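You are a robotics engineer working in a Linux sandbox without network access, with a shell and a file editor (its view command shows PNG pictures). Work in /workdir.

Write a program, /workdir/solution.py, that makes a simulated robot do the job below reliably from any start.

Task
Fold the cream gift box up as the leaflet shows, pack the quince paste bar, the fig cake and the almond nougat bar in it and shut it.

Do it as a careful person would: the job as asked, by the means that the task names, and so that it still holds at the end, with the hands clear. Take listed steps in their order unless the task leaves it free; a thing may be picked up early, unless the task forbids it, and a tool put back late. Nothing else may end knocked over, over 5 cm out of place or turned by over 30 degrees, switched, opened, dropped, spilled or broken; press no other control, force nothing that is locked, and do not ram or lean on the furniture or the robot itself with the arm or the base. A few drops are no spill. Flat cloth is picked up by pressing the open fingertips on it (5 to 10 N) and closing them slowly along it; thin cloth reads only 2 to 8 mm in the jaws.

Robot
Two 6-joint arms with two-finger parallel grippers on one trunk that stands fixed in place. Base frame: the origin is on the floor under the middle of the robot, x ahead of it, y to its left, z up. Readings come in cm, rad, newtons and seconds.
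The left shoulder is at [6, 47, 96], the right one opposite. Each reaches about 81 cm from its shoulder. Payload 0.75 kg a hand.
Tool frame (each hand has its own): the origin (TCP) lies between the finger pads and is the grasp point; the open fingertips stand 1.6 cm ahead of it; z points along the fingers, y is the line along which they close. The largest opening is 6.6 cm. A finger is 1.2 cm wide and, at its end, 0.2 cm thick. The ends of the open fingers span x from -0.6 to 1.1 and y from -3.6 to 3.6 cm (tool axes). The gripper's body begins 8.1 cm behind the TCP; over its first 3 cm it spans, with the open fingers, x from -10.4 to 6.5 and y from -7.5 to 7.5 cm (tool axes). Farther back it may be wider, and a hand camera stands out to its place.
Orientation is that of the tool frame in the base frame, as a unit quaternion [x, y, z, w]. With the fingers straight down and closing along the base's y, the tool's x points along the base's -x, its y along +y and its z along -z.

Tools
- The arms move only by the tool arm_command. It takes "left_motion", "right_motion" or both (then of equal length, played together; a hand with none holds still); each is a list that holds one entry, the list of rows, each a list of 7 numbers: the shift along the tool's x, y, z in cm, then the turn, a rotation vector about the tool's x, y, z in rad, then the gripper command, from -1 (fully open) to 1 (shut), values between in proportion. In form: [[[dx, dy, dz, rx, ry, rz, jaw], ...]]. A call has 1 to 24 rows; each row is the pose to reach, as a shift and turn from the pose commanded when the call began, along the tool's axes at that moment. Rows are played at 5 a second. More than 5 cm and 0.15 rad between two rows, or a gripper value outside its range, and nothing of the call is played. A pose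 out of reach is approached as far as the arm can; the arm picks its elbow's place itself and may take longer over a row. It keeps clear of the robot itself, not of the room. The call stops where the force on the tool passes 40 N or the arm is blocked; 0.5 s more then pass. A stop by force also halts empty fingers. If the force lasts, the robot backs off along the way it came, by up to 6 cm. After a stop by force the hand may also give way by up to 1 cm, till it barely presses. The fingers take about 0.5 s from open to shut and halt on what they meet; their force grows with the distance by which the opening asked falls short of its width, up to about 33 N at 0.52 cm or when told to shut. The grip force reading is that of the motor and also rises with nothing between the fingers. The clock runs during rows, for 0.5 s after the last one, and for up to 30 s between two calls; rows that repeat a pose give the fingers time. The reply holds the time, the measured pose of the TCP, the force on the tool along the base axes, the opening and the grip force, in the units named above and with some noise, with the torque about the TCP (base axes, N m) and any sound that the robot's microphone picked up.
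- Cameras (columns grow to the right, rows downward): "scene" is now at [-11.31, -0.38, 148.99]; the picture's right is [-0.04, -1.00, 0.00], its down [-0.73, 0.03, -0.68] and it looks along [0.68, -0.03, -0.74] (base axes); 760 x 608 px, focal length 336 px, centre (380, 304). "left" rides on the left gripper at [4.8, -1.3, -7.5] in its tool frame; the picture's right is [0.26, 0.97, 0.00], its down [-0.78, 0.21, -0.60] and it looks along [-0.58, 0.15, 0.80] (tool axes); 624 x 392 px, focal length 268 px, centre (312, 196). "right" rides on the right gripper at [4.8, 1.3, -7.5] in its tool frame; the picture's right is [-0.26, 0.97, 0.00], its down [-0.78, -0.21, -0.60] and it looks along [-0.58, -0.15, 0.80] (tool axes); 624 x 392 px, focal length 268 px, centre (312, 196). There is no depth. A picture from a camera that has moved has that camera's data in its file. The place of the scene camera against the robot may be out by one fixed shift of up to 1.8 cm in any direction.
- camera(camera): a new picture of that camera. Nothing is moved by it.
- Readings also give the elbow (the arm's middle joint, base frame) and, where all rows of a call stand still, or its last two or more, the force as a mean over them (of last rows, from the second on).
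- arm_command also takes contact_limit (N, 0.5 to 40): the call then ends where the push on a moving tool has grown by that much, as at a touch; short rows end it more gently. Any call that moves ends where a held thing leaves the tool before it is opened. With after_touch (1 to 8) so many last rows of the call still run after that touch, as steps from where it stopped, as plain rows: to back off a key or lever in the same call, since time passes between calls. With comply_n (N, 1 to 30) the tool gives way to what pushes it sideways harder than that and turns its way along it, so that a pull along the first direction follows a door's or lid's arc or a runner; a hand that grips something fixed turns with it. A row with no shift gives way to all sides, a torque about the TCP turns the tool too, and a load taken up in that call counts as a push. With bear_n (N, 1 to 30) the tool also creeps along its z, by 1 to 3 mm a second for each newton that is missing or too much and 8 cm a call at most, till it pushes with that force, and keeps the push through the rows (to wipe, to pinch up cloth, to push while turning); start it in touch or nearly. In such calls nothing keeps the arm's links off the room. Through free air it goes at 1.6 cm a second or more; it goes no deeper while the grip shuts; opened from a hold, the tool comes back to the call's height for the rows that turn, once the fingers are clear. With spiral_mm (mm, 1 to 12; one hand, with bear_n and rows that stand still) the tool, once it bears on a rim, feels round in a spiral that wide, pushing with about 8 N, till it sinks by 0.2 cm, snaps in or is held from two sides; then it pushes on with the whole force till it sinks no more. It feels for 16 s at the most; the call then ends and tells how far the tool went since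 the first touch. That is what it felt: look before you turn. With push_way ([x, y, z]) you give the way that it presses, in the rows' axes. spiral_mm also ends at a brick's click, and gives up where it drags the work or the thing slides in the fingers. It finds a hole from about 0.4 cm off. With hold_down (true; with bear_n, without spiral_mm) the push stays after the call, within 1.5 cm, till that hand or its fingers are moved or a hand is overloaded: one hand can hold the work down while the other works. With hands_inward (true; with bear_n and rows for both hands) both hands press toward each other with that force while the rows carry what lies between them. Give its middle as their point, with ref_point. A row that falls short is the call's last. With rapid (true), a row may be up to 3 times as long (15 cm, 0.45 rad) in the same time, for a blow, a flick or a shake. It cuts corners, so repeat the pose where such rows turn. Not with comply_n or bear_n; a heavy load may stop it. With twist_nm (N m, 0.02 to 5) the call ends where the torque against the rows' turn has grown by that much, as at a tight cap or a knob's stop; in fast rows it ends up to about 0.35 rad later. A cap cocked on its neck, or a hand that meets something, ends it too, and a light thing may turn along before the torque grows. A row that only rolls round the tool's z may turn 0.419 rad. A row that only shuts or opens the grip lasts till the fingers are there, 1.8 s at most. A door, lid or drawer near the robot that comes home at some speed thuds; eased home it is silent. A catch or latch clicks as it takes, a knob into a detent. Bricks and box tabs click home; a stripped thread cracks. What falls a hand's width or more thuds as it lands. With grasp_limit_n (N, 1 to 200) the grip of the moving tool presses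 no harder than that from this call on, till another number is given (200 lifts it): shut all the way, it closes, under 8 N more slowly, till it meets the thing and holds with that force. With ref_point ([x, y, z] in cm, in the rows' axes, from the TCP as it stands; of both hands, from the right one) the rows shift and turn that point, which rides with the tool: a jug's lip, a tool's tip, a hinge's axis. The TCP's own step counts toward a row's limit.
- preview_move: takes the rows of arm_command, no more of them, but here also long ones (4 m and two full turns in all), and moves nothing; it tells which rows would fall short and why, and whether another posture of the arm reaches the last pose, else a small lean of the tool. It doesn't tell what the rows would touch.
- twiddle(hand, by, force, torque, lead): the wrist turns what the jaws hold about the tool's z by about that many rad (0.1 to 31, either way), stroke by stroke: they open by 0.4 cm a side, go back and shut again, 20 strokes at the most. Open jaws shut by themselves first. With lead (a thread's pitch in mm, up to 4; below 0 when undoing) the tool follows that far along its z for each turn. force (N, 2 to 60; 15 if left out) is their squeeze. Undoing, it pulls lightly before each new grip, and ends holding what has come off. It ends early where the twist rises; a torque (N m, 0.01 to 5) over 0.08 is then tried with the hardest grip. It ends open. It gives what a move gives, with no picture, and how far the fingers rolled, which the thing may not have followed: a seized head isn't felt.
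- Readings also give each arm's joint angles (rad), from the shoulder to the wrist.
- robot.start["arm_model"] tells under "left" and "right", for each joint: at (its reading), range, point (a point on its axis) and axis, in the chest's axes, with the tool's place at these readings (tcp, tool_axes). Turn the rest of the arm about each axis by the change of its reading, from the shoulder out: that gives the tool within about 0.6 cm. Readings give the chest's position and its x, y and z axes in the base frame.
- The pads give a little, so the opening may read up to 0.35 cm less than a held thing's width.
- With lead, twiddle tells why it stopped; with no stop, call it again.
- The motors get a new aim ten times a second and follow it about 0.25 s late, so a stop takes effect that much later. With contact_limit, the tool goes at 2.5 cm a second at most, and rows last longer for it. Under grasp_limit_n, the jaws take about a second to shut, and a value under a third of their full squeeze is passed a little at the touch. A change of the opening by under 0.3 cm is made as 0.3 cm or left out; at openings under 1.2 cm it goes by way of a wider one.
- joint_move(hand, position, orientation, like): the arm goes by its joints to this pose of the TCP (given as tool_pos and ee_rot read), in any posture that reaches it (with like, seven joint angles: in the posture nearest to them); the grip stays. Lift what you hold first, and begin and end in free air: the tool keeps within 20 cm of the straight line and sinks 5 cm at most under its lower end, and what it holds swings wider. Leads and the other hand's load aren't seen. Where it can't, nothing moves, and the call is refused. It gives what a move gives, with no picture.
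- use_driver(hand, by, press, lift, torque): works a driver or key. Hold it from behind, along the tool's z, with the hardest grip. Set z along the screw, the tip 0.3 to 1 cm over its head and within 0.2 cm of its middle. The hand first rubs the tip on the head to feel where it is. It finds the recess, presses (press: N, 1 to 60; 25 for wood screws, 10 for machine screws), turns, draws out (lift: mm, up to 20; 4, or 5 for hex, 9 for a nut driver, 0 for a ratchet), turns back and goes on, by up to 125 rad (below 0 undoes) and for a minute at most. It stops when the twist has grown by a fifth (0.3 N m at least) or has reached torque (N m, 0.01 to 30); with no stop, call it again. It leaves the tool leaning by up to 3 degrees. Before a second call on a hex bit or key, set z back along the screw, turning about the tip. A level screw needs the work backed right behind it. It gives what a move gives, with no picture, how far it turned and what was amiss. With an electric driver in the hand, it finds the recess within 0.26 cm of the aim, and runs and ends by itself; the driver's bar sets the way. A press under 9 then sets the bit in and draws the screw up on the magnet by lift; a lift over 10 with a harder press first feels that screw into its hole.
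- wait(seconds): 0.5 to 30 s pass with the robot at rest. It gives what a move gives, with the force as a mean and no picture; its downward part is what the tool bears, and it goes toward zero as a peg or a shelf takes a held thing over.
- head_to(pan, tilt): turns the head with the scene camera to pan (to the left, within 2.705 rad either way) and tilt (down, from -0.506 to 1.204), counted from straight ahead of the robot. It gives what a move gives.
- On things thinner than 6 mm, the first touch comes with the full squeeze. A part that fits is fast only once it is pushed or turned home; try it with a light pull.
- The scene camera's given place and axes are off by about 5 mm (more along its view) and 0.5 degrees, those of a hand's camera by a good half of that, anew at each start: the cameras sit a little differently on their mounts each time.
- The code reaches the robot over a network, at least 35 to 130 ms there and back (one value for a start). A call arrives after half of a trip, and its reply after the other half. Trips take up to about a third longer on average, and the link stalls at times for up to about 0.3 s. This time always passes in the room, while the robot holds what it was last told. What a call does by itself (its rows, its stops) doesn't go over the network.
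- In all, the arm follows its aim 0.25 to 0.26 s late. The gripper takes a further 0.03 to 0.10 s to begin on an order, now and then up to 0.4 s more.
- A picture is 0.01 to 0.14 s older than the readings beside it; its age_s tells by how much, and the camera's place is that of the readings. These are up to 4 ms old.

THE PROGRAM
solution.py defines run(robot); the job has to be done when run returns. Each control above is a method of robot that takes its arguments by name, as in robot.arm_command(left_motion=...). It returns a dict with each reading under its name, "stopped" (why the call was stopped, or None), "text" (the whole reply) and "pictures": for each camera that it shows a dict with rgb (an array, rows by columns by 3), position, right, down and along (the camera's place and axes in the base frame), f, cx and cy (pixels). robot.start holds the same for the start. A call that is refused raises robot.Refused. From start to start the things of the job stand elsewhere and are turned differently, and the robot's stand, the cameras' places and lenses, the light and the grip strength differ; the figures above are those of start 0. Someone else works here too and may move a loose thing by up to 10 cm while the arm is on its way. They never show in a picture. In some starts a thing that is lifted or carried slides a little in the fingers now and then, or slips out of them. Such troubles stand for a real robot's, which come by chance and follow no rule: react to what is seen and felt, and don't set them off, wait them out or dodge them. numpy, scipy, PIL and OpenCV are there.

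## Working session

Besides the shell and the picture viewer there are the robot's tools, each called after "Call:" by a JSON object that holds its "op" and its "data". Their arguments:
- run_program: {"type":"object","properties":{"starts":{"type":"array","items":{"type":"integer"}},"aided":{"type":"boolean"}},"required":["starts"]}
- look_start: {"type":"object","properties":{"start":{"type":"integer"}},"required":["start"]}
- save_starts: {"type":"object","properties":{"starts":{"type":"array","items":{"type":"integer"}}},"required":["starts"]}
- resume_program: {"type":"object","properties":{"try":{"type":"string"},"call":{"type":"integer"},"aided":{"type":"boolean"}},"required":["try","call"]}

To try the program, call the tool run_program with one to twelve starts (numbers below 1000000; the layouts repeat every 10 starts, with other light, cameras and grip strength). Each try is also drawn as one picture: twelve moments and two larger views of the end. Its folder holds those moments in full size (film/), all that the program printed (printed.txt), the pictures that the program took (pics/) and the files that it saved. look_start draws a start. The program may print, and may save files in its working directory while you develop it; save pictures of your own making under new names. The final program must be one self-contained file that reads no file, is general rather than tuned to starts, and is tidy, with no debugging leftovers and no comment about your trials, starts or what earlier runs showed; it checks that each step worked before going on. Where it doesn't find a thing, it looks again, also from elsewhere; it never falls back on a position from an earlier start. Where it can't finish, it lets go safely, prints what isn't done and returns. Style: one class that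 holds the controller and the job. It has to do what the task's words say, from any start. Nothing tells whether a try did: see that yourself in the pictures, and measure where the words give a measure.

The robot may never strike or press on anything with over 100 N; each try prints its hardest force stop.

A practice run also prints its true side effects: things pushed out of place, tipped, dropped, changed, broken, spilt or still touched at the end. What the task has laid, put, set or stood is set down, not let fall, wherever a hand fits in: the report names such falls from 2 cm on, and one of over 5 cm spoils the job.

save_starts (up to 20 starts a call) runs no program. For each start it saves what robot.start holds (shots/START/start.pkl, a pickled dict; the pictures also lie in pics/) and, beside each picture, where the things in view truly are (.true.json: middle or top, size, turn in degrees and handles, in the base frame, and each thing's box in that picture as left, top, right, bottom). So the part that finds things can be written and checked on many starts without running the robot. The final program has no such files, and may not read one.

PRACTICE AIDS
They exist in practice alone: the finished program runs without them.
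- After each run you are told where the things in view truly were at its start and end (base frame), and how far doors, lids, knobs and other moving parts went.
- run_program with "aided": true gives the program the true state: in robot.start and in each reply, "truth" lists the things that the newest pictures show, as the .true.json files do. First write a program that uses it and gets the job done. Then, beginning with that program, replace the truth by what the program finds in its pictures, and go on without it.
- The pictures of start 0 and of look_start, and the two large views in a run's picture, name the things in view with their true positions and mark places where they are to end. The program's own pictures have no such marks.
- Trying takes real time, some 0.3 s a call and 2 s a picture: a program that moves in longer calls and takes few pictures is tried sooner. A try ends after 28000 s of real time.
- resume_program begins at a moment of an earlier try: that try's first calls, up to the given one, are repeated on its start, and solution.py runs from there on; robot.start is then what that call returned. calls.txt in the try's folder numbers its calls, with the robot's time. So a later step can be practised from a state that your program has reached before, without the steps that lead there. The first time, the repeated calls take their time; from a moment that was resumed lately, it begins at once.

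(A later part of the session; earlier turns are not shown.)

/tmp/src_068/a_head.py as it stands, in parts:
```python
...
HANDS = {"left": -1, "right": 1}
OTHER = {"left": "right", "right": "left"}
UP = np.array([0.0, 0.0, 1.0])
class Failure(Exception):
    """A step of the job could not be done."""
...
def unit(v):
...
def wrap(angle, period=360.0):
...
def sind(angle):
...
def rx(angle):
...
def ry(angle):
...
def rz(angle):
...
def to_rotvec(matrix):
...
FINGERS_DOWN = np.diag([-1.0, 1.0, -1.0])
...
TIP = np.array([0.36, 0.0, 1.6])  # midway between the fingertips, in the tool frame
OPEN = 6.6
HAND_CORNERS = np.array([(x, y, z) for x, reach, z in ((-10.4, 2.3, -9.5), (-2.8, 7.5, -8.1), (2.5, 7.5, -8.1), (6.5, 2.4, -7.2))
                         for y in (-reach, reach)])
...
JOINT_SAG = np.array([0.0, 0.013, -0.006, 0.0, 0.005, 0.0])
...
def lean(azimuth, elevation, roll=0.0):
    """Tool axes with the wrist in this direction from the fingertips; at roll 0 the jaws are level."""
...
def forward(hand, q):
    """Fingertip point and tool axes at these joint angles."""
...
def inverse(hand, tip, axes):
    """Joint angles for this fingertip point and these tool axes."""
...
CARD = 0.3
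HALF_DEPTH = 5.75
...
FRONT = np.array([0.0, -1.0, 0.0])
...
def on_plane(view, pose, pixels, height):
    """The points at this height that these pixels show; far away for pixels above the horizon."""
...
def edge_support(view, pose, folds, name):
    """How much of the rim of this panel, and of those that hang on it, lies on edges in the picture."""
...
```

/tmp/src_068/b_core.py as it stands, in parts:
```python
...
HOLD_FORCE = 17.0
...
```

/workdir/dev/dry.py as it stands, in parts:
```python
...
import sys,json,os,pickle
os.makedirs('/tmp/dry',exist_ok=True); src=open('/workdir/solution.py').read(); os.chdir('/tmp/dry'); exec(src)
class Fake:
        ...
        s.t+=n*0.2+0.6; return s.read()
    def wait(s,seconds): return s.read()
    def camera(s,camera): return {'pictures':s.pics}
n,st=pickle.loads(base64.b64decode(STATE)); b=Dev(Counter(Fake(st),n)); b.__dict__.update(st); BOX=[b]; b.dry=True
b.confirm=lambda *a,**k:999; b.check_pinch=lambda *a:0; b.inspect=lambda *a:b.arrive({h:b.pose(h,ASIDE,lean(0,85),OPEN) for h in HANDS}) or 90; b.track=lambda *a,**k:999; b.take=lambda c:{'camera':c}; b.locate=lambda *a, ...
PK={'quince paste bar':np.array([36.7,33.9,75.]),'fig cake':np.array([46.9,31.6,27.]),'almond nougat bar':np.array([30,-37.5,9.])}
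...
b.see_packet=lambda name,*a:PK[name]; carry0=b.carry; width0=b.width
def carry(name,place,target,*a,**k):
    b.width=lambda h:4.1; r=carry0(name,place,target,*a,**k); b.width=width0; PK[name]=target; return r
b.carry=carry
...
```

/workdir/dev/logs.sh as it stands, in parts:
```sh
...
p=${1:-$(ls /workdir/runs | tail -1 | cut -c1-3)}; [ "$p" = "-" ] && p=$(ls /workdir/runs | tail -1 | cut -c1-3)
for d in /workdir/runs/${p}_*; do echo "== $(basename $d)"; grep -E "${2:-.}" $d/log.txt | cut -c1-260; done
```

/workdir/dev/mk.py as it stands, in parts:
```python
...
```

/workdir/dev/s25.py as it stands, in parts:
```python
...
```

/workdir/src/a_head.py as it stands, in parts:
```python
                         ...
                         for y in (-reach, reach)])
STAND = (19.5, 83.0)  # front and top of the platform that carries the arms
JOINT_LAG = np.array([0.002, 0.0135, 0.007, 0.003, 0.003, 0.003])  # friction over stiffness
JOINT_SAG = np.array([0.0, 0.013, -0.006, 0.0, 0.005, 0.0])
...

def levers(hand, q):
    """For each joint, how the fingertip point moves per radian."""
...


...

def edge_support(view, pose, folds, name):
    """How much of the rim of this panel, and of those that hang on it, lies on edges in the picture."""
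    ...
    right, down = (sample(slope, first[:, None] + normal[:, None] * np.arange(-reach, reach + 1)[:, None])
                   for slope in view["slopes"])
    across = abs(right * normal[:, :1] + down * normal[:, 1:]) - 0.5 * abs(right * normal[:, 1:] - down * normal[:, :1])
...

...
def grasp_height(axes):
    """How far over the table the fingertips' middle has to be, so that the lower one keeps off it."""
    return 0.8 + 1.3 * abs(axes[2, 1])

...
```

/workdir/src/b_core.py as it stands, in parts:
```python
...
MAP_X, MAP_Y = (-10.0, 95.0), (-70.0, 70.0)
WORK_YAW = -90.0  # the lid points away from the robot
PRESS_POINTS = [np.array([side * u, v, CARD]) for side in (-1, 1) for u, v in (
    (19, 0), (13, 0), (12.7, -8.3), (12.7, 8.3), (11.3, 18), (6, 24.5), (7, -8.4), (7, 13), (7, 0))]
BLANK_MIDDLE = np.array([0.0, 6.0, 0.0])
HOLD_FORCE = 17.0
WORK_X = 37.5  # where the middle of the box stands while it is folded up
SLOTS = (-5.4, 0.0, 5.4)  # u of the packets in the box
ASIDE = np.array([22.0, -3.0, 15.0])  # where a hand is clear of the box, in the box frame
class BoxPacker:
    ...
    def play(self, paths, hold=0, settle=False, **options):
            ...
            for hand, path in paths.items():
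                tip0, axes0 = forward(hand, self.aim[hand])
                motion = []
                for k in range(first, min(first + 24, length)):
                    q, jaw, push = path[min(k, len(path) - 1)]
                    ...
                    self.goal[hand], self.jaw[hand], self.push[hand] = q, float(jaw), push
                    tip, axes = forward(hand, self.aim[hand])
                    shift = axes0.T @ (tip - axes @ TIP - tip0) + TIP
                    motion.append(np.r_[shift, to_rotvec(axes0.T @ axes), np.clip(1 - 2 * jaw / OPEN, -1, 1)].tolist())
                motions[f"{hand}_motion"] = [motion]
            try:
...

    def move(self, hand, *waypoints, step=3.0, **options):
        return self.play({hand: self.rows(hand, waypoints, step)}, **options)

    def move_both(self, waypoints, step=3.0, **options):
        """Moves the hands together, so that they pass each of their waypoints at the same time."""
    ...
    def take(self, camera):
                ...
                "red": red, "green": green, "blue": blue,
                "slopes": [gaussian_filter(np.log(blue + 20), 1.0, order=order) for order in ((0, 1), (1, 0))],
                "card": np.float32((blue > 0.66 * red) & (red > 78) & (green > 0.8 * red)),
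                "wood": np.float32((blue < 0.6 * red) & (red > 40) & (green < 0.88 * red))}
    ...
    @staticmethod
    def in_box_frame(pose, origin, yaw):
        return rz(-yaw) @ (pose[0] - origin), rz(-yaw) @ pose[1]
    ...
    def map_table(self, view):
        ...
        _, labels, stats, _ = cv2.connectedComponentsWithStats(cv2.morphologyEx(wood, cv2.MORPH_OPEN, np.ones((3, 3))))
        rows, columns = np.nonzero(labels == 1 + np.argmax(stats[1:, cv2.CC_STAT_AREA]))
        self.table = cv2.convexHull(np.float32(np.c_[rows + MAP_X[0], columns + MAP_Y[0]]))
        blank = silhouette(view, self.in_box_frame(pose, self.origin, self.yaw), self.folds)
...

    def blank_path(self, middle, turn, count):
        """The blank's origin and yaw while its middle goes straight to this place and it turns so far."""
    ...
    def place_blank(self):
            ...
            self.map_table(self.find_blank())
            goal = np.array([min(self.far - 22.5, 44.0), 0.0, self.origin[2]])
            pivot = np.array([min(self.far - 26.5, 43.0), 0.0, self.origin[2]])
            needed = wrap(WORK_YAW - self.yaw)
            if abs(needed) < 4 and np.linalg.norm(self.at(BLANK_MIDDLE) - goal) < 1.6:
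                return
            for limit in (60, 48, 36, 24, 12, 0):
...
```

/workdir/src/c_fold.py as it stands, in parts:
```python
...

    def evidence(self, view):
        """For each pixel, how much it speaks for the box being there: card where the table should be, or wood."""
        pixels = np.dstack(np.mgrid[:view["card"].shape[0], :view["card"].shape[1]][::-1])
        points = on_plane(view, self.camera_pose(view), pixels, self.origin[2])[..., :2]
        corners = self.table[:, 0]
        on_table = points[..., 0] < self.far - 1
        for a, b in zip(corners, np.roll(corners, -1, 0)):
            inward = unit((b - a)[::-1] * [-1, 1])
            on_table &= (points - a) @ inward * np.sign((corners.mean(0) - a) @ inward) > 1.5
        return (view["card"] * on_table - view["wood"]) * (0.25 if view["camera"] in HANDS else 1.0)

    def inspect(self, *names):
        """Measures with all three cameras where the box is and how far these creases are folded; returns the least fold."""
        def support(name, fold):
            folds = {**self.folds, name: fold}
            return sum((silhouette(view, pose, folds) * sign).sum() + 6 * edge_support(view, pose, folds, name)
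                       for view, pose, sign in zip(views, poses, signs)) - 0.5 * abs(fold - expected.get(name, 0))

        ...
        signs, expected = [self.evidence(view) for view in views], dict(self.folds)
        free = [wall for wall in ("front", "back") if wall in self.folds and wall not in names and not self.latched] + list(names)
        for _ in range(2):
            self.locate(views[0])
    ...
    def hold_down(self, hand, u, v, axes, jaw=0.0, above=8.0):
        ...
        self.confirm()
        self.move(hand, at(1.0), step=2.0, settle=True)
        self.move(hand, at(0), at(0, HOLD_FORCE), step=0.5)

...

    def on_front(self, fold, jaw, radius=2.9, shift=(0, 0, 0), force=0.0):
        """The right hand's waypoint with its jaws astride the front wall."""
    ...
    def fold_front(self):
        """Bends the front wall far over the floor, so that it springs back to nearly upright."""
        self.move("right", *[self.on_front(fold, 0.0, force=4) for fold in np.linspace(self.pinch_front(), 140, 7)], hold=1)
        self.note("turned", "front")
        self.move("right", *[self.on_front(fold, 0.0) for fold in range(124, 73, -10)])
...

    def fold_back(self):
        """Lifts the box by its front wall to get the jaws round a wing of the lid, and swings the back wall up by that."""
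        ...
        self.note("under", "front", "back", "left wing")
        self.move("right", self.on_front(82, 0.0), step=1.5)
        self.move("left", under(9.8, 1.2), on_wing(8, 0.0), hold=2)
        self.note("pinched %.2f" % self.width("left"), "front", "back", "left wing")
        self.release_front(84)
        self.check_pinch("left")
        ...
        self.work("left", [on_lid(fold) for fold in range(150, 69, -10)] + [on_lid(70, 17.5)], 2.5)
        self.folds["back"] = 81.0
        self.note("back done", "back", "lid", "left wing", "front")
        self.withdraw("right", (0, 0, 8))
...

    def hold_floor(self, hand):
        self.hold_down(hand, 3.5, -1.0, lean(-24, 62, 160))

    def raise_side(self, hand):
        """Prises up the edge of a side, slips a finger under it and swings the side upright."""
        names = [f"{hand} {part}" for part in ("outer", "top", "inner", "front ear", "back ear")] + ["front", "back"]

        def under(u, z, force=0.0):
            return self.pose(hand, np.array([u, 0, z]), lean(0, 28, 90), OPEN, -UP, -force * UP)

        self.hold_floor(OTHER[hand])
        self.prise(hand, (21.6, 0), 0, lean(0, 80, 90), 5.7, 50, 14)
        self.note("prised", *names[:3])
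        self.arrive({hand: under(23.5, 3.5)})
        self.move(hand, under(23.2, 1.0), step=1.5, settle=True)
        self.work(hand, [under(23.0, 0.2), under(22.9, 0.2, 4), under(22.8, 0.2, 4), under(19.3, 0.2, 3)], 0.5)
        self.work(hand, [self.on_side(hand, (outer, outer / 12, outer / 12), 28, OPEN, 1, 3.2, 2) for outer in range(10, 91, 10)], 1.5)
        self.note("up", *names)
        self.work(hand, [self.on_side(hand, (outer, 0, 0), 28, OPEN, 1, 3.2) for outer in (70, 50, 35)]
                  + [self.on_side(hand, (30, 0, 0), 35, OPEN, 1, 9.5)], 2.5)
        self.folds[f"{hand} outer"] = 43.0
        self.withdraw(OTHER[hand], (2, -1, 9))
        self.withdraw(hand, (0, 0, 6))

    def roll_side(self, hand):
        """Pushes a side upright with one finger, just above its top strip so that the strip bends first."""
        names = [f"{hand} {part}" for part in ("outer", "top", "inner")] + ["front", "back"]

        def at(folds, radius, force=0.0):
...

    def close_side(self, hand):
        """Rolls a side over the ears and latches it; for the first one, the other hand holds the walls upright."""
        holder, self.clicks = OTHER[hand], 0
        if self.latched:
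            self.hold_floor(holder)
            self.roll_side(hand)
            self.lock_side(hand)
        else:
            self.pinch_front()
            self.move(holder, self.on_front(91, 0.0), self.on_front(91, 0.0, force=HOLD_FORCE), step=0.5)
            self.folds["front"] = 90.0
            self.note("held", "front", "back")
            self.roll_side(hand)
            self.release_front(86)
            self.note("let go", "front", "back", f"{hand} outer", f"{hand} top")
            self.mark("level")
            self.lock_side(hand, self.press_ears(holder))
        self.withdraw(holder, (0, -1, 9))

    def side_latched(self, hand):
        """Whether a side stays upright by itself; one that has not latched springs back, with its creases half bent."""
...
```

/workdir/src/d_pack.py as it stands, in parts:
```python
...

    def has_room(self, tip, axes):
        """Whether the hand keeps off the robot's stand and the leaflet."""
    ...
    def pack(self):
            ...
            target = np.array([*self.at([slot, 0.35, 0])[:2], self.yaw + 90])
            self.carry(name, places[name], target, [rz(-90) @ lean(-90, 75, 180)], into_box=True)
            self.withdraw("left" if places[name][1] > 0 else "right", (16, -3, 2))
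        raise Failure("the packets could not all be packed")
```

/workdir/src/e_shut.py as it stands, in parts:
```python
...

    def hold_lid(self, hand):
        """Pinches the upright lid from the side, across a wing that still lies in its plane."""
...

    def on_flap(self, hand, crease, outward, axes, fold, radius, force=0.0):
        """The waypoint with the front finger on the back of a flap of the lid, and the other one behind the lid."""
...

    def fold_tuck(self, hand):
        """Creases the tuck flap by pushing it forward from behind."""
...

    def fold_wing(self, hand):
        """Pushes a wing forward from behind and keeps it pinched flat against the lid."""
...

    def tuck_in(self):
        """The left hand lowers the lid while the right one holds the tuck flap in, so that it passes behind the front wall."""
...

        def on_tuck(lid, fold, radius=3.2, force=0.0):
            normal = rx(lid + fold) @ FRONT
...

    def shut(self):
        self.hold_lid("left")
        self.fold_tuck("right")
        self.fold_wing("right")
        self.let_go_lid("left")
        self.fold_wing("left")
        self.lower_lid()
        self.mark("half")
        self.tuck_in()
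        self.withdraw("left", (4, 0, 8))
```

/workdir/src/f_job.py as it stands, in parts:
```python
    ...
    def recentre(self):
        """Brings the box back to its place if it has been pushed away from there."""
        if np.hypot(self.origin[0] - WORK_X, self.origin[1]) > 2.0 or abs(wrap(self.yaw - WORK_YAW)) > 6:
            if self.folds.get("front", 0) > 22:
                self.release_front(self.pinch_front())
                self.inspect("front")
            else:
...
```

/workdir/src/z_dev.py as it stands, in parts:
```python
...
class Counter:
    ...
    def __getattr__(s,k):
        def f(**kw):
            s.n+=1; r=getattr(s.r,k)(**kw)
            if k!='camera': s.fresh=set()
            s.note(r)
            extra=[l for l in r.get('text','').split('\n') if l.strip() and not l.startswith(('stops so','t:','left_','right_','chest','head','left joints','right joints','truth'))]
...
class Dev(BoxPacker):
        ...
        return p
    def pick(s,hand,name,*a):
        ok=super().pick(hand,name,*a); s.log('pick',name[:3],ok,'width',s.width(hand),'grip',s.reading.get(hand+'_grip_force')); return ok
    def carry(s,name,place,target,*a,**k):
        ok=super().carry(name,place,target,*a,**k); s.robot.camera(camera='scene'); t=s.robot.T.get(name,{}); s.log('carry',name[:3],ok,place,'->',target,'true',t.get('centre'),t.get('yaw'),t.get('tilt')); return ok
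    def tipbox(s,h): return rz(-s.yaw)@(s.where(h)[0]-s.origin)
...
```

Call:
{"op": "resume_program", "data": {"try": "068_start2", "call": 15, "aided": true}}

```text
start 2: the program ran to its end; ended at 22 s after 103 calls; force stops 0; side effects: none; picture: runs/069_start2/film.png
truly, at the start (base frame, cm): cream gift box middle [36.6, -7.9, 74.1], turned -44.0 degrees; quince paste bar middle [27.1, 31.3, 75.0], turned 73.0 degrees; cream gift box inside top [36.8, -7.6, 74.3], turned -44.0 degrees; fig cake middle [53.3, 30.1, 75.0], turned 14.0 degrees; almond nougat bar middle [26.2, -26.9, 75.0], turned -43.0 degrees; cream gift box front wall middle [30.7, -13.9, 74.1], turned to 0.0 degrees (shut 90.0, open 0.0); cream gift box left back ear middle [33.4, 6.8, 74.1], turned to 0.0 degrees (shut 90.0, open 0.0); cream gift box left lid wing middle [40.3, 11.9, 74.1], turned to 0.0 degrees (shut 90.0, open 0.0); cream gift box left inner wall middle [23.0, 5.3, 74.1], turned to 0.0 degrees (shut 90.0, open 0.0); cream gift box right front ear middle [39.8, -22.5, 74.1], turned to -0.0 degrees (shut 90.0, open 0.0); cream gift box left wall top middle [25.1, 3.3, 74.1], turned to 0.0 degrees (shut 90.0, open 0.0); cream gift box left outer wall middle [27.2, 1.2, 74.1], turned to -0.0 degrees (shut 90.0, open 0.0); cream gift box left front ear middle [21.8, -5.1, 74.1], turned to -0.0 degrees (shut 90.0, open 0.0); cream gift box right outer wall middle [45.9, -16.9, 74.1], turned to -0.0 degrees (shut 90.0, open 0.0); cream gift box back wall middle [42.4, -1.8, 74.1], turned to -0.0 degrees (shut 90.0, open 0.0); cream gift box right wall top middle [48.0, -19.0, 74.1], turned to 0.0 degrees (shut 90.0, open 0.0)
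truly, at the end (base frame, cm): cream gift box middle [36.6, -7.9, 74.1], turned -44.0 degrees; quince paste bar middle [27.1, 31.3, 75.0], turned 73.0 degrees; cream gift box inside top [36.8, -7.6, 74.3], turned -44.0 degrees; fig cake middle [53.3, 30.1, 75.0], turned 14.0 degrees; almond nougat bar middle [26.2, -26.9, 75.0], turned -43.0 degrees; cream gift box right front ear middle [39.8, -22.5, 74.1], turned to -0.0 degrees (shut 90.0, open 0.0); cream gift box front wall middle [30.7, -13.9, 74.1], turned to 0.0 degrees (shut 90.0, open 0.0); cream gift box right wall top middle [48.0, -19.0, 74.1], turned to 0.0 degrees (shut 90.0, open 0.0); cream gift box right inner wall middle [50.1, -21.1, 74.1], turned to 0.0 degrees (shut 90.0, open 0.0); cream gift box right outer wall middle [45.9, -16.9, 74.1], turned to -0.0 degrees (shut 90.0, open 0.0); cream gift box left lid wing middle [40.3, 11.9, 74.1], turned to 0.0 degrees (shut 90.0, open 0.0); cream gift box left back ear middle [33.4, 6.8, 74.1], turned to 0.0 degrees (shut 90.0, open 0.0); cream gift box left inner wall middle [23.0, 5.3, 74.1], turned to 0.0 degrees (shut 90.0, open 0.0); cream gift box left front ear middle [21.8, -5.1, 74.1], turned to -0.0 degrees (shut 90.0, open 0.0)
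truly, parts that move: cream gift box front wall turns from 90 (shut) to 0 (open) degrees: 0 at the start, 0 to 0 on the way, 0 at the end; cream gift box left back ear turns from 90 (shut) to 0 (open) degrees: 0 at the start, 0 to 0 on the way, 0 at the end; cream gift box left lid wing turns from 90 (shut) to 0 (open) degrees: 0 at the start, 0 to 0 on the way, 0 at the end; cream gift box left inner wall turns from 90 (shut) to 0 (open) degrees: 0 at the start, 0 to 0 on the way, 0 at the end; cream gift box right front ear turns from 90 (shut) to 0 (open) degrees: -0 at the start, -0 to -0 on the way, -0 at the end; cream gift box left wall top turns from 90 (shut) to 0 (open) degrees: 0 at the start, 0 to 0 on the way, 0 at the end; cream gift box left outer wall turns from 90 (shut) to 0 (open) degrees: -0 at the start, -0 to -0 on the way, -0 at the end; cream gift box left front ear turns from 90 (shut) to 0 (open) degrees: -0 at the start, -0 to -0 on the way, -0 at the end
```

```bash
cd /workdir && cat runs/069*/log.txt | cut -c1-900; tail -2 runs/069*/calls.txt
```

```text
#15 16s ['stopped', 'text', 'every row is in reach', 'truth', 'pictures'] every row is in reach 0.11747598648071289
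#15 16s ['stopped', 'text', 'left hand would fall short', 'truth', 'pictures'] left hand would fall short: row 7 (row 7: the arm would meet the robot's body; short by 2.1 cm and 0.0 rad; no clear posture reaches the last pose from here; it does with the tool turned by [0.105, 0.244, 0.017] rad about the base axes) 0.11458086967468262
#15 16s left (27.1, 31.3, 73)  0/0/0:ok! 0/0/180:ok! 0/25/0:ok! 0/25/180:ok! 0/-25/0:ok! 0/-25/180:ok! 15/0/0:ok 15/0/180:2.1! 15/25/0:ok 15/25/180:3.8! 15/-25/0:ok! 15/-25/180:ik -15/0/0:ik -15/0/180:ok -15/25/0:ok! -15/25/180:ok! -15/-25/0:ik -15/-25/180:ok
#15 16s right (23.1, -28.1, 67)  0/0/0:0.7! 0/0/180:1.1! 0/25/0:2.5! 0/25/180:3.3! 0/-25/0:2.1! 0/-25/180:ik 15/0/0:ok! 15/0/180:ik 15/25/0:ok! 15/25/180:ik 15/-25/0:3.2! 15/-25/180:ik -15/0/0:3.1! -15/0/180:ok -15/25/0:2.5! -15/25/180:4.1! -15/-25/0:3.6! -15/-25/180:ok!
#15 16s right (26.2, -26.9, -43)  0/0/0:ok! 0/0/180:ok! 0/25/0:ok 0/25/180:3.8! 0/-25/0:1.3! 0/-25/180:ok 15/0/0:ik 15/0/180:ok 15/25/0:ok 15/25/180:3.8! 15/-25/0:ik 15/-25/180:ok -15/0/0:ok -15/0/180:ik -15/25/0:ok -15/25/180:1.9! -15/-25/0:ok! -15/-25/180:ik
#15 16s left (21.4, 25.1, 85)  0/0/0:3.2! 0/0/180:3.1! 0/25/0:5.1! 0/25/180:2.7! 0/-25/0:2.4! 0/-25/180:5.1! 15/0/0:1.5! 15/0/180:4.1! 15/25/0:4.1! 15/25/180:3.8! 15/-25/0:0.5! 15/-25/180:ik -15/0/0:ik -15/0/180:1.0 -15/25/0:5.7! -15/25/180:0.9! -15/-25/0:ik -15/-25/180:4.3!
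#15 16s right (22, -40, 90)  0/0/0:2.7! 0/0/180:3.1! 0/25/0:3.7! 0/25/180:5.2! 0/-25/0:4.6! 0/-25/180:3.4! 15/0/0:ok 15/0/180:7.0! 15/25/0:1.0! 15/25/180:0.5! 15/-25/0:3.3! 15/-25/180:ik -15/0/0:6.7! -15/0/180:ok -15/25/0:4.9! -15/25/180:4.6! -15/-25/0:ik -15/-25/180:1.0!
#15 16s right (22, -15, 90)  0/0/0:3.5! 0/0/180:3.6! 0/25/0:4.3! 0/25/180:3.6! 0/-25/0:3.5! 0/-25/180:4.1! 15/0/0:4.3 15/0/180:ik 15/25/0:2.2! 15/25/180:ik 15/-25/0:0.6! 15/-25/180:ik -15/0/0:4.8! -15/0/180:0.7 -15/25/0:5.3! -15/25/180:1.5! -15/-25/0:ik -15/-25/180:2.4!
#15 16s pinch at 33  60:2.9 74:2.0 90:ok
#15 16s pinch at 34  60:1.9 74:1.9 90:ok
#15 16s pinch at 35  60:1.0 74:ok 90:ok
#15 16s pinch at 36  60:2.3 74:ok 90:ok
#15 16s pinch at 37.5  60:2.0 74:ok 90:ok
117 21.8 s preview_move
118 21.9 s preview_move
```

```bash
cd /workdir && grep "carry qui" runs/068_start2/log.txt | cut -c1-110 | sed -n '5,12p'; cat > /tmp/ed.py <<'E'
def sub(p,a,b,n=1):
    p='/workdir/'+p; s=open(p).read(); assert s.count(a)==n,(p,a,s.count(a)); open(p,'w').write(s.replace(a,b))
def between(p,a,b,new):
    p='/workdir/'+p; s=open(p).read(); i=s.index(a); j=s.index(b,i) if b else len(s); open(p,'w').write(s[:i]+new+s[j:])
E
python3 - <<'E'
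exec(open('/tmp/ed.py').read())
A,B,C,D,S,J,Z=['src/'+n+'.py' for n in ('a_head','b_core','c_fold','d_pack','e_shut','f_job','z_dev')]
# table map
sub(B,'''        rows, columns = np.nonzero(labels == 1 + np.argmax(stats[1:, cv2.CC_STAT_AREA]))
''','''        areas = stats[1:, cv2.CC_STAT_AREA]
        rows, columns = np.nonzero(np.isin(labels, 1 + np.flatnonzero(areas > 0.25 * areas.max())))
''')
# rows helper and the oracle
sub(B,'''                tip0, axes0 = forward(hand, self.aim[hand])
                motion = []
''','''                start, motion = forward(hand, self.aim[hand]), []
''')
sub(B,'''                    tip, axes = forward(hand, self.aim[hand])
                    shift = axes0.T @ (tip - axes @ TIP - tip0) + TIP
                    motion.append(np.r_[shift, to_rotvec(axes0.T @ axes), np.clip(1 - 2 * jaw / OPEN, -1, 1)].tolist())
''','''                    motion.append(command_row(start, forward(hand, self.aim[hand]), jaw))
''')
sub(A,'''def levers(hand, q):''','''def command_row(start, end, jaw):
    """The row of an arm command that leads from one (tip, axes) to another."""
    shift = start[1].T @ (end[0] - end[1] @ TIP - start[0]) + TIP
    return np.r_[shift, to_rotvec(start[1].T @ end[1]), np.clip(1 - 2 * jaw / OPEN, -1, 1)].tolist()


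def levers(hand, q):''')
sub(B,'''    def move(self, hand, *waypoints''','''    def can_follow(self, hand, postures):
        """Asks the robot whether the arm can pass through these joint angles without meeting the robot itself."""
        postures = [*np.linspace(self.goal[hand], postures[0], 7)[1:-1], *postures]
        motion = [command_row(forward(hand, self.aim[hand]), forward(hand, q - self.offset[hand] - JOINT_SAG), OPEN)
                  for q in postures]
        try:
            return "fall short" not in self.robot.preview_move(**{f"{hand}_motion": [motion]})["text"]
        except self.robot.Refused:
            return False

    def move(self, hand, *waypoints''')
sub(A,"    return 0.8 + 1.3 * abs(axes[2, 1])","    return 0.8 + 0.6 * abs(axes[2, 1])")
sub(A,'STAND = (19.5, 83.0)  # front and top of the platform that carries the arms\n','')
between(D,'    def has_room','    def pick','''    def clear_of_leaflet(self, tip, axes):
        x, y, _ = (tip + (HAND_CORNERS - TIP) @ axes.T).T
        return not ((x > self.far - 1.5) & (abs(y) < 30)).any()

    def plan_carry(self, hand, place, target, holds, lift=2.5, into_box=False):
        """Waypoints from the packet's place to the target, with the first of these holds that the arm can keep."""
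        beside = self.pose(hand, np.array([23.0, 0.0, 0.8]), np.eye(3))[0]
        least = wrap(target[2] - place[2], 180)
        for hold, turn in itertools.product(holds, sorted((least, least - 180, least + 180), key=abs)[:2 if lift else 1]):
            start, end = (np.array([*point[:2], self.origin[2] + grasp_height(hold)]) for point in (place, target))
            way = [(start + part * ((beside if into_box else end) - start) + lift * UP,
                    rz(target[2] - (1 - part) * turn) @ hold) for part in np.linspace(0, 1, 6)]
            if into_box:
                way += [(beside + 6.9 * UP, way[-1][1]), (end + 6.9 * UP, way[-1][1])]
            way = [(start, way[0][1]), *way, (end + CARD * into_box * UP, way[-1][1])]
            try:
                q = np.array([[inverse(hand, tip + [-0.4, 0, z], axes) for tip, axes in way] for z in (0, 10)])
            except OutOfReach:
                continue
            if (abs(np.diff(q, axis=1)).max() < 1.0 and abs(q[..., 5]).max() < 2.8 and q[..., 1].max() < 1.12
                    and q[..., 4].min() > 0.25 and all(self.clear_of_leaflet(*pose) for pose in way)
                    and self.can_follow(hand, [q[1, 0], *q[0], q[1, -1]])):
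                return way
        return None

''')
between(D,'    def carry','    def in_box','''    def carry(self, hand, name, place, way):
        """Takes a packet from its place along the way and sets it down; False if it did not get there."""
        if not self.pick(hand, name, place, way[0][1]):
            return False
        tip, down = forward(hand, self.goal[hand])[0], way[-1][0]
        held = (self.move(hand, (tip + way[1][0] - way[0][0],), *way[2:-1], step=2.0, settle=True)
                and self.width(hand) > PACKET[1] - 0.6
                and self.move(hand, (np.minimum(way[-2][0], down + 1.5 * UP),), step=1.0, settle=True)
                and self.move(hand, (down,), step=0.5, hold=1))
        self.move(hand, (None, None, max(self.width(hand), PACKET[1]) + 0.6), hold=2)
        self.move(hand, (forward(hand, self.goal[hand])[0] + 9 * UP,), step=2.0)
        self.move(hand, (None, None, OPEN), grasp_limit_n=200)
        return held

    def lay_aside(self, name, places, failures):
        """Carries a packet to a free spot at the side; one that can only be held askew is first slid to a better place."""
        def holds(tilts):
            found = [rz(flip) @ rx(tilt) @ ry(slant) @ FINGERS_DOWN
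                     for tilt in tilts for slant in (0, 15, -15, 30, -30) for flip in (0, 180)]
            return found[2 * failures:] + found[:2 * failures]

        place = places[name]
        hand = "left" if place[1] > 0 else "right"
        spots = [np.array([x, *np.copysign((46, 50), place[1])]) for x in range(34, 57)]
        spot = min(spots, key=lambda spot: abs(spot[0] - place[0]) + 100 * sum(
            max(0, 11 - np.hypot(*(spot - places[other])[:2])) for other in places if other != name))
        nearer = place + [*(5 * unit([42, np.copysign(34, place[1])] - place[:2])), 0]
        way = (self.plan_carry(hand, place, spot, holds((0, 7, -7)))
               or self.plan_carry(hand, place, nearer, holds((0, 7, -7, 14, -14, 20, -20)), lift=0))
        if not way:
            raise Failure(f"the {name} is out of reach")
        return self.carry(hand, name, place, way)

    def clear_room(self):
        """Lays the packets out of the way of the hands and of the blank, turned so that they can be carried into the box."""
        failures = dict.fromkeys(WRAPPERS, 0)
        for _ in range(12):
            places = self.find_packets()
            astray = [name for name, (x, y, yaw) in places.items()
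                      if not (len(self.latched) == 2 and self.holds(places[name]))
                      and not (42 < abs(y) < 52 and 31 < x < 59 and abs(wrap(yaw - np.copysign(50, y), 180)) < 20)]
            if not astray:
                return places
            failures[astray[0]] += not self.lay_aside(astray[0], places, failures[astray[0]])
            self.park()
        raise Failure("the packets could not be laid out of the way")

''')
sub(D,'''            self.carry(name, places[name], target, [rz(-90) @ lean(-90, 75, 180)], into_box=True)
            self.withdraw("left" if places[name][1] > 0 else "right", (16, -3, 2))
''','''            hand = "left" if places[name][1] > 0 else "right"
            way = self.plan_carry(hand, places[name], target, [rz(-90) @ lean(-90, 75, 180)], into_box=True)
            if not way:
                raise Failure(f"the {name} cannot be carried into the box")
            self.carry(hand, name, places[name], way)
            self.withdraw(hand, (16, -3, 2))
''')
sub(Z,'''    def carry(s,name,place,target,*a,**k):
        ok=super().carry(name,place,target,*a,**k); s.robot.camera(camera='scene'); t=s.robot.T.get(name,{}); s.log('carry',name[:3],ok,place,'->',target,'true',''','''    def carry(s,hand,name,place,way):
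        ok=super().carry(hand,name,place,way); s.robot.camera(camera='scene'); t=s.robot.T.get(name,{}); s.log('carry',name[:3],ok,place,'->',way[-1][0][:2],'tilt %.0f slant %.0f lift %.1f'%(*np.degrees(np.arcsin(way[0][1][2,[1,0]])),(way[1][0]-way[0][0])[2]),'true',''')
sub(Z,"            if k!='camera': s.fresh=set()\n","            if k=='preview_move': return r\n            if k!='camera': s.fresh=set()\n")
# the box's place
sub(B,'WORK_YAW = -90.0  # the lid points away from the robot\n','')
sub(B,'WORK_X = 37.5  # where the middle of the box stands while it is folded up\n','')
sub(B,'''    def blank_path(''','''    def work_place(self):
        """Origin and yaw for the box, lid away from the robot; while the lid lies flat, it is turned a little to fit in."""
        if self.folds.get("back", 0) > 30:
            return np.array([37.5, 0.0, self.origin[2]]), -90.0
        return np.array([min(self.far - 28.8, 37.0), 2.0, self.origin[2]]), -76.0

    def blank_path(''')
sub(B,'''            goal = np.array([min(self.far - 22.5, 44.0), 0.0, self.origin[2]])
            pivot = np.array([min(self.far - 26.5, 43.0), 0.0, self.origin[2]])
            needed = wrap(WORK_YAW - self.yaw)
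            if abs(needed) < 4 and np.linalg.norm(self.at(BLANK_MIDDLE) - goal) < 1.6:
''','''            origin, yaw = self.work_place()
            goal, needed = origin + rz(yaw) @ BLANK_MIDDLE, wrap(yaw - self.yaw)
            pivot = np.array([min(self.far - 26.5, 43.0), 0.0, self.origin[2]])
            if abs(needed) < 4 and np.linalg.norm(self.origin - origin) < 1.5:
''')
sub(J,'''        if np.hypot(self.origin[0] - WORK_X, self.origin[1]) > 2.0 or abs(wrap(self.yaw - WORK_YAW)) > 6:
            if self.folds.get("front", 0) > 22:
                self.release_front(self.pinch_front())
''','''        origin, yaw = self.work_place()
        if np.linalg.norm(self.origin - origin) > 2.2 or abs(wrap(self.yaw - yaw)) > 6:
            if self.folds.get("front", 0) > 22:
                self.release_front("right", self.pinch_front("right"))
''')
between(C,'    def on_front','    def fold_back','''    def on_front(self, hand, fold, jaw, radius=2.9, shift=(0, 0, 0), force=0.0, roll=0.0):
        """The waypoint with the jaws astride the front wall; roll tips the box about its side that is nearer to the hand."""
        pivot = np.array([10.3, 0, 0])
        point = np.add([5.8, -HALF_DEPTH, CARD / 2], shift) + rx(-fold) @ [0, -radius, 0]
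        return self.pose(hand, pivot + ry(roll) @ (point - pivot), ry(roll) @ rx(90 - fold) @ ry(20) @ lean(-90, 90, -90),
                         jaw, push=-force * UP)

    def check_pinch(self, hand, layers=1):
        if self.width(hand) < (layers - 0.75) * CARD:
            raise Failure(f"the {hand} hand has missed the card")

    def pinch_front(self, hand):
        """Takes the box by its front wall and sets it in its place; returns the wall's fold."""
        fold = max(self.folds["front"], 78)
        shift = (0, -3.0 * sind(max(70 - self.folds["front"], 0)), 0)
        jaw, deep = (4.0, 2.8) if self.latched else (5.6, 2.0)
        self.arrive({hand: self.on_front(hand, fold, jaw, 9.0, shift)})
        self.confirm()
        self.touch(hand, self.on_front(hand, fold, jaw, deep, shift), step=1.5)
        self.move(hand, self.on_front(hand, fold, 0.0, deep + 0.4, shift), self.on_front(hand, fold, 0.0, 2.9, shift), hold=2)
        self.note("pinched %.2f" % self.width(hand), "front")
        self.check_pinch(hand)
        self.origin, self.yaw = self.work_place()
        self.touch(hand, self.on_front(hand, fold, 0.0), step=1.0)
        return fold

    def release_front(self, hand, fold):
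        self.move(hand, self.on_front(hand, fold, 0.0), step=1.5)
        self.move(hand, *[self.on_front(hand, fold, 4.0, radius) for radius in (2.9, 2.9, 9.0)])

    def fold_front(self):
        """Bends the front wall far over the floor, so that it springs back to nearly upright."""
        self.move("right", *[self.on_front("right", fold, 0.0, force=4)
                             for fold in np.linspace(self.pinch_front("right"), 140, 7)], hold=1)
        self.note("turned", "front")
        self.move("right", *[self.on_front("right", fold, 0.0) for fold in range(124, 73, -10)])
        self.release_front("right", 76)
        self.folds["front"] = 72.0
        self.note("rest", "front")

''')
sub(C,'''        self.pinch_front()
        self.move("right", self.on_front(78, 0.0, shift=9 * UP), step=2.0)''','''        self.pinch_front("right")
        self.move("right", self.on_front("right", 78, 0.0, shift=9 * UP), step=2.0)''')
sub(C,'self.on_front(82, 0.0)','self.on_front("right", 82, 0.0)')
sub(C,'self.release_front(84)','self.release_front("right", 84)')
sub(B,'''    def move_both(''','''    def touch(self, hand, *waypoints, **options):
        """A move that has to reach its end."""
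        if not self.move(hand, *waypoints, **options):
            raise Failure(f"the {hand} hand was stopped")

    def move_both(''')
sub(C,'''        self.move(hand, at(1.0), step=2.0, settle=True)
        self.move(hand, at(0), at(0, HOLD_FORCE), step=0.5)''','''        self.touch(hand, at(1.0), step=2.0, settle=True)
        self.touch(hand, at(0), at(0, HOLD_FORCE), step=0.5)''')
between(C,'    def hold_floor','    def roll_side','''    def raise_side(self, hand):
        """Tips the box by its front wall to get a finger under a side, sets it down again and swings the side upright."""
        names = [f"{hand} {part}" for part in ("outer", "top", "inner", "front ear", "back ear")] + ["front", "back"]
        holder = OTHER[hand]

        def under(u):
            return self.pose(hand, np.array([u, -1.4, 0.7]), lean(0, 28, 90), OPEN, -UP)

        fold = self.pinch_front(holder)
        self.move(holder, self.on_front(holder, fold, 0.0, shift=1.2 * UP, roll=5), step=1.0, settle=True)
        self.arrive({hand: self.pose(hand, np.array([27.0, -1.4, 4.0]), lean(0, 28, 90), OPEN, -UP)})
        self.check_pinch(holder)
        self.touch(hand, under(25.5), under(19.2), step=1.5)
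        self.note("under", *names[:3], "front")
        self.move(holder, self.on_front(holder, fold + 3, 0.0), self.on_front(holder, fold + 3, 0.0, force=HOLD_FORCE), step=0.8)
        self.note("down", *names[:3], "front")
        self.work(hand, [self.on_side(hand, (outer, outer / 12, outer / 12), 28, OPEN, 1, 3.2, 2) for outer in range(10, 91, 10)], 1.5)
        self.note("up", *names)
        self.work(hand, [self.on_side(hand, (outer, 0, 0), 28, OPEN, 1, 3.2) for outer in (70, 50, 35)]
                  + [self.on_side(hand, (30, 0, 0), 35, OPEN, 1, 9.5)], 2.5)
        self.folds[f"{hand} outer"] = 43.0
        self.release_front(holder, fold)
        self.withdraw(hand, (0, 0, 6))

''')
between(C,'    def close_side','    def side_latched','''    def close_side(self, hand):
        """Rolls a side over the ears and latches it; for the first one, the other hand holds the walls upright."""
        holder, self.clicks = OTHER[hand], 0
        self.pinch_front(holder)
        self.move(holder, *[self.on_front(holder, 91, 0.0, force=force) for force in (0, HOLD_FORCE)], step=0.5)
        self.folds["front"] = 90.0
        self.note("held", "front", "back")
        self.roll_side(hand)
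        if self.latched:
            self.lock_side(hand)
            self.release_front(holder, 89)
        else:
            self.release_front(holder, 86)
            self.note("let go", "front", "back", f"{hand} outer", f"{hand} top")
            self.lock_side(hand, self.press_ears(holder))
            self.withdraw(holder, (0, -1, 9))

''')
# inspect
sub(C,'''        free = [wall for wall in ("front", "back") if wall in self.folds and wall not in names and not self.latched] + list(names)
''','''        loose = ("lid",) if self.latched else ("front", "back", "lid")
        free = [name for name in loose if name in self.folds and name not in names] + list(names)
''')
sub(C,'''        self.folds["back"] = 81.0
''','''        self.folds.update(back=81.0, lid=3.0)
''')
between(C,'    def evidence','    def inspect','''    def evidence(self, view):
        """For each pixel, how much it speaks for the box being there, and the picture's slopes off the table's edges."""
        pixels = np.dstack(np.mgrid[:view["card"].shape[0], :view["card"].shape[1]][::-1])
        points = on_plane(view, self.camera_pose(view), pixels, self.origin[2])[..., :2]
        corners = self.table[:, 0]
        inside = np.inf
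        for a, b in zip(corners, np.roll(corners, -1, 0)):
            inward = unit((b - a)[::-1] * [-1, 1])
            inside = np.minimum(inside, (points - a) @ inward * np.sign((corners.mean(0) - a) @ inward))
        sign = view["card"] * (inside > 1.5) * (points[..., 0] < self.far - 1) - view["wood"]
        slopes = [gaussian_filter(np.log(view["blue"] + 20), 1.0, order=order) * (abs(inside) > 2) for order in ((0, 1), (1, 0))]
        return sign * (0.25 if view["camera"] in HANDS else 1.0), slopes

''')
sub(C,'''6 * edge_support(view, pose, folds, name)
                       for view, pose, sign in zip(views, poses, signs))''','''6 * edge_support(view, slopes, pose, folds, name)
                       for view, pose, (sign, slopes) in zip(views, poses, signs))''')
sub(B,'''                "slopes": [gaussian_filter(np.log(blue + 20), 1.0, order=order) for order in ((0, 1), (1, 0))],
''','')
sub(A,'def edge_support(view, pose,','def edge_support(view, slopes, pose,')
sub(A,'for slope in view["slopes"])','for slope in slopes)')
# shutting
between(S,'    def hold_lid','    def on_flap','''    def on_tuck(self, lid, fold, jaw, back=0.0, push=(0, 0, 0)):
        """The right hand's waypoint with its jaws astride the tuck flap, or that far back from there."""
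        axes = rx(fold) @ lean(0, 35, TUCK_ROLL)
        point = [4.8, -0.15, 11.17] + rx(fold) @ [0, 0, 1.9] - back * axes[:, 2]
        return self.on_lid("right", lid, point, axes, jaw, push=push)

    def hold_tuck(self):
        """Pinches the tuck flap, sets the lid upright by it and holds the box down."""
        lid, fold = self.folds["lid"], self.folds.get("tuck", 0.0)
        self.arrive({"right": self.on_tuck(lid, fold, 5.0, 8.0)})
        self.confirm()
        self.touch("right", self.on_tuck(lid, fold, 5.0), step=1.5, settle=True)
        self.move("right", self.on_tuck(lid, fold, 0.0), hold=3)
        self.note("pinched %.2f" % self.width("right"), "lid", "tuck")
        self.check_pinch("right")
        self.move("right", *[self.on_tuck(part * lid, part * fold, 0.0, push=-10 * (1 - part) * UP)
                             for part in np.linspace(1, 0, 7)], step=1.0)
        self.folds.update(lid=0.0, tuck=0.0)
        self.note("held", "lid", "tuck", "left wing")

''')
between(S,'    def fold_tuck','    def fold_wing','''    def fold_tuck(self):
        """Creases the pinched tuck flap far forward and lets go of it."""
        self.work("right", [self.on_tuck(0, fold, 0.0, push=3 * rx(fold) @ FRONT) for fold in range(0, 61, 10)], 1.0)
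        self.note("60", "lid", "tuck")
        self.work("right", [self.on_tuck(0, fold, 0.0, push=3 * rx(fold) @ FRONT) for fold in range(70, 126, 11)], 1.0)
        self.note("125", "lid", "tuck")
        self.work("right", [self.on_tuck(0, fold, 0.0) for fold in range(115, 54, -15)], 1.0)
        self.move("right", self.on_tuck(0, 55, 3.0), self.on_tuck(0, 55, 3.0), self.on_tuck(0, 55, 3.0, 8.0), step=2.0)
        self.folds["tuck"] = 55.0
        self.note("rest", "lid", "tuck")

''')
between(S,'    def shut(self)',None,'''    def shut(self):
        self.hold_tuck()
        self.fold_wing("left")
        self.fold_tuck()
        self.fold_wing("right")
        self.lower_lid()
        self.mark("half")
        self.tuck_in()
        self.withdraw("left", (4, 0, 8))
''')
sub(S,'def on_tuck(lid, fold, radius=3.2, force=0.0):','def behind(lid, fold, radius=3.2, force=0.0):')
s=open('/workdir/'+S).read(); i=s.index('    def tuck_in'); s=s[:i]+s[i:].replace('on_tuck(','behind('); open('/workdir/'+S,'w').write(s)
sub(B,'HOLD_FORCE = 17.0\n','HOLD_FORCE = 17.0\nTUCK_ROLL = 0\n')
s=open('dev/dry.py').read()
s=s.replace("    def wait(s,seconds)","    def preview_move(s,**k): return {'text':'ok'}\n    def wait(s,seconds)")
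s=s.replace("""def carry(name,place,target,*a,**k):
    b.width=lambda h:4.1; r=carry0(name,place,target,*a,**k); b.width=width0; PK[name]=target; return r""","""def carry(hand,name,place,way):
    b.width=lambda h:4.1; r=carry0(hand,name,place,way); b.width=width0; PK[name]=np.r_[way[-1][0][:2],np.degrees(np.arctan2(way[-1][1][1,0],way[-1][1][0,0]))]; return r""")
s=s.replace("b.confirm=lambda","""if os.environ.get('FAR'): b.far=float(os.environ['FAR']); b.origin,b.yaw=b.work_place(); b.origin=b.origin+eval(os.environ.get('OFF','[0,0]'))+[0] if 0 else b.origin+np.r_[eval(os.environ.get('OFF','[0,0]')),0]
b.confirm=lambda""")
open('dev/dry.py','w').write(s)
E
cat > dev/d.sh <<'E'
# dry run summary: worst clearance per function
python3 dev/dry.py 2>&1 | python3 -c "
import sys,re,collections
W=collections.OrderedDict()
for l in sys.stdin:
    if not l.startswith('#'): print(l.rstrip()[:200]); continue
    p=l.split(); fn=p[1].replace('<lambda>/','')
    for t in p[3:]:
        pass
    for m in re.finditer(r'(\S+\|[a-zA-Z. 0-9]+):(\S+?)@',' '.join(p[3:])):
        k,v=m.group(1),m.group(2); d=W.setdefault(fn,{})
        try: v=float(v); d[k]=min(v,d.get(k,9))
        except ValueError: d[k]=v
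for f,d in W.items(): print(f,' '.join(f'{k}:{v}' for k,v in d.items())[:220])
"; grep -E "PRINT|FAILED" /tmp/dry/log.txt
E
python3 dev/mk.py dev/s25.py 058_start8 ready && FAR=62.5 PARKED=2 ONLY='JOINT|d405|rail|cam|platform|body' sh dev/d.sh
```

```text
#74 112s carry qui False [26.7 31.  76.5] -> [34. 46. 50.] true [26.6, 31.8, 75.0] 77.0 0
#83 127s carry qui False [26.6 31.1 78. ] -> [34. 46. 50.] true [26.6, 22.2, 75.0] 76.0 0
#95 147s carry qui False [26.6 21.5 76.5] -> [34. 46. 50.] true [26.3, 22.3, 75.0] 77.0 0
#107 166s carry qui False [26.3 21.7 76.5] -> [34. 46. 50.] true [26.5, 22.4, 75.0] 78.0 0
#119 187s carry qui False [26.5 21.8 78. ] -> [34. 46. 50.] true [26.6, 22.6, 75.0] 80.0 0
#147 226s carry qui False [26.6 22.  79.5] -> [34. 46. 50.] true [26.6, 22.7, 75.0] 81.0 0
#159 246s carry qui False [26.5 22.1 82.5] -> [34. 46. 50.] true [26.2, 22.8, 75.0] 83.0 0
#171 268s carry qui False [26.2 22.2 82.5] -> [34. 46. 50.] true [26.1, 22.9, 75.0] 82.0 0
058_start8 call 86
folding the front wall: a joint of the right arm is at its limit: [ 1.23  0.72  1.78 -0.98]
shutting: a joint of the right arm is at its limit: [0.33 2.16 0.46 3.08]
dry ok, calls 443 time 571
raise_front/prise L.d405|R.rail:1.6
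raise_front R.cam|platform:-0.2
pinch_front/touch R.rail|platform:0.4
fold_front/pinch_front R.rail|platform:0.7
fold_back/pinch_front R.rail|platform:0.7
fold_back JOINT|left:pitch0.59,tw2.52,roll2.86,sh0.47 L.f-|platform:-1.6 L.cam|platform:-0.3 L.rail|platform:0.2
recentre/pinch_front R.rail|platform:0.7
fold_ears L.d405|left wing:-1.2 L.rail|left wing:0.4 L.rail|table:0.4 R.d405|right wing:-0.3 R.rail|right wing:0.5 R.rail|table:0.4
fold_ears/arrive L.rail|table:-0.2 L.cam|table:0.2 R.rail|table:-0.2 R.cam|table:0.2
raise_side JOINT|right:pitch0.25,tw0.27,roll0.85,sh0.48
close_side/lock_side R.rail|right wing:0.6 L.d405|tuck:0.4 L.d405|lid:0.4 L.d405|left wing:0.3 R.d405|tuck:0.7 L.d405|R.rail:1.3 R.d405|lid:0.7 R.d405|right wing:0.7
close_side/release_front L.d405|R.rail:1.3
```

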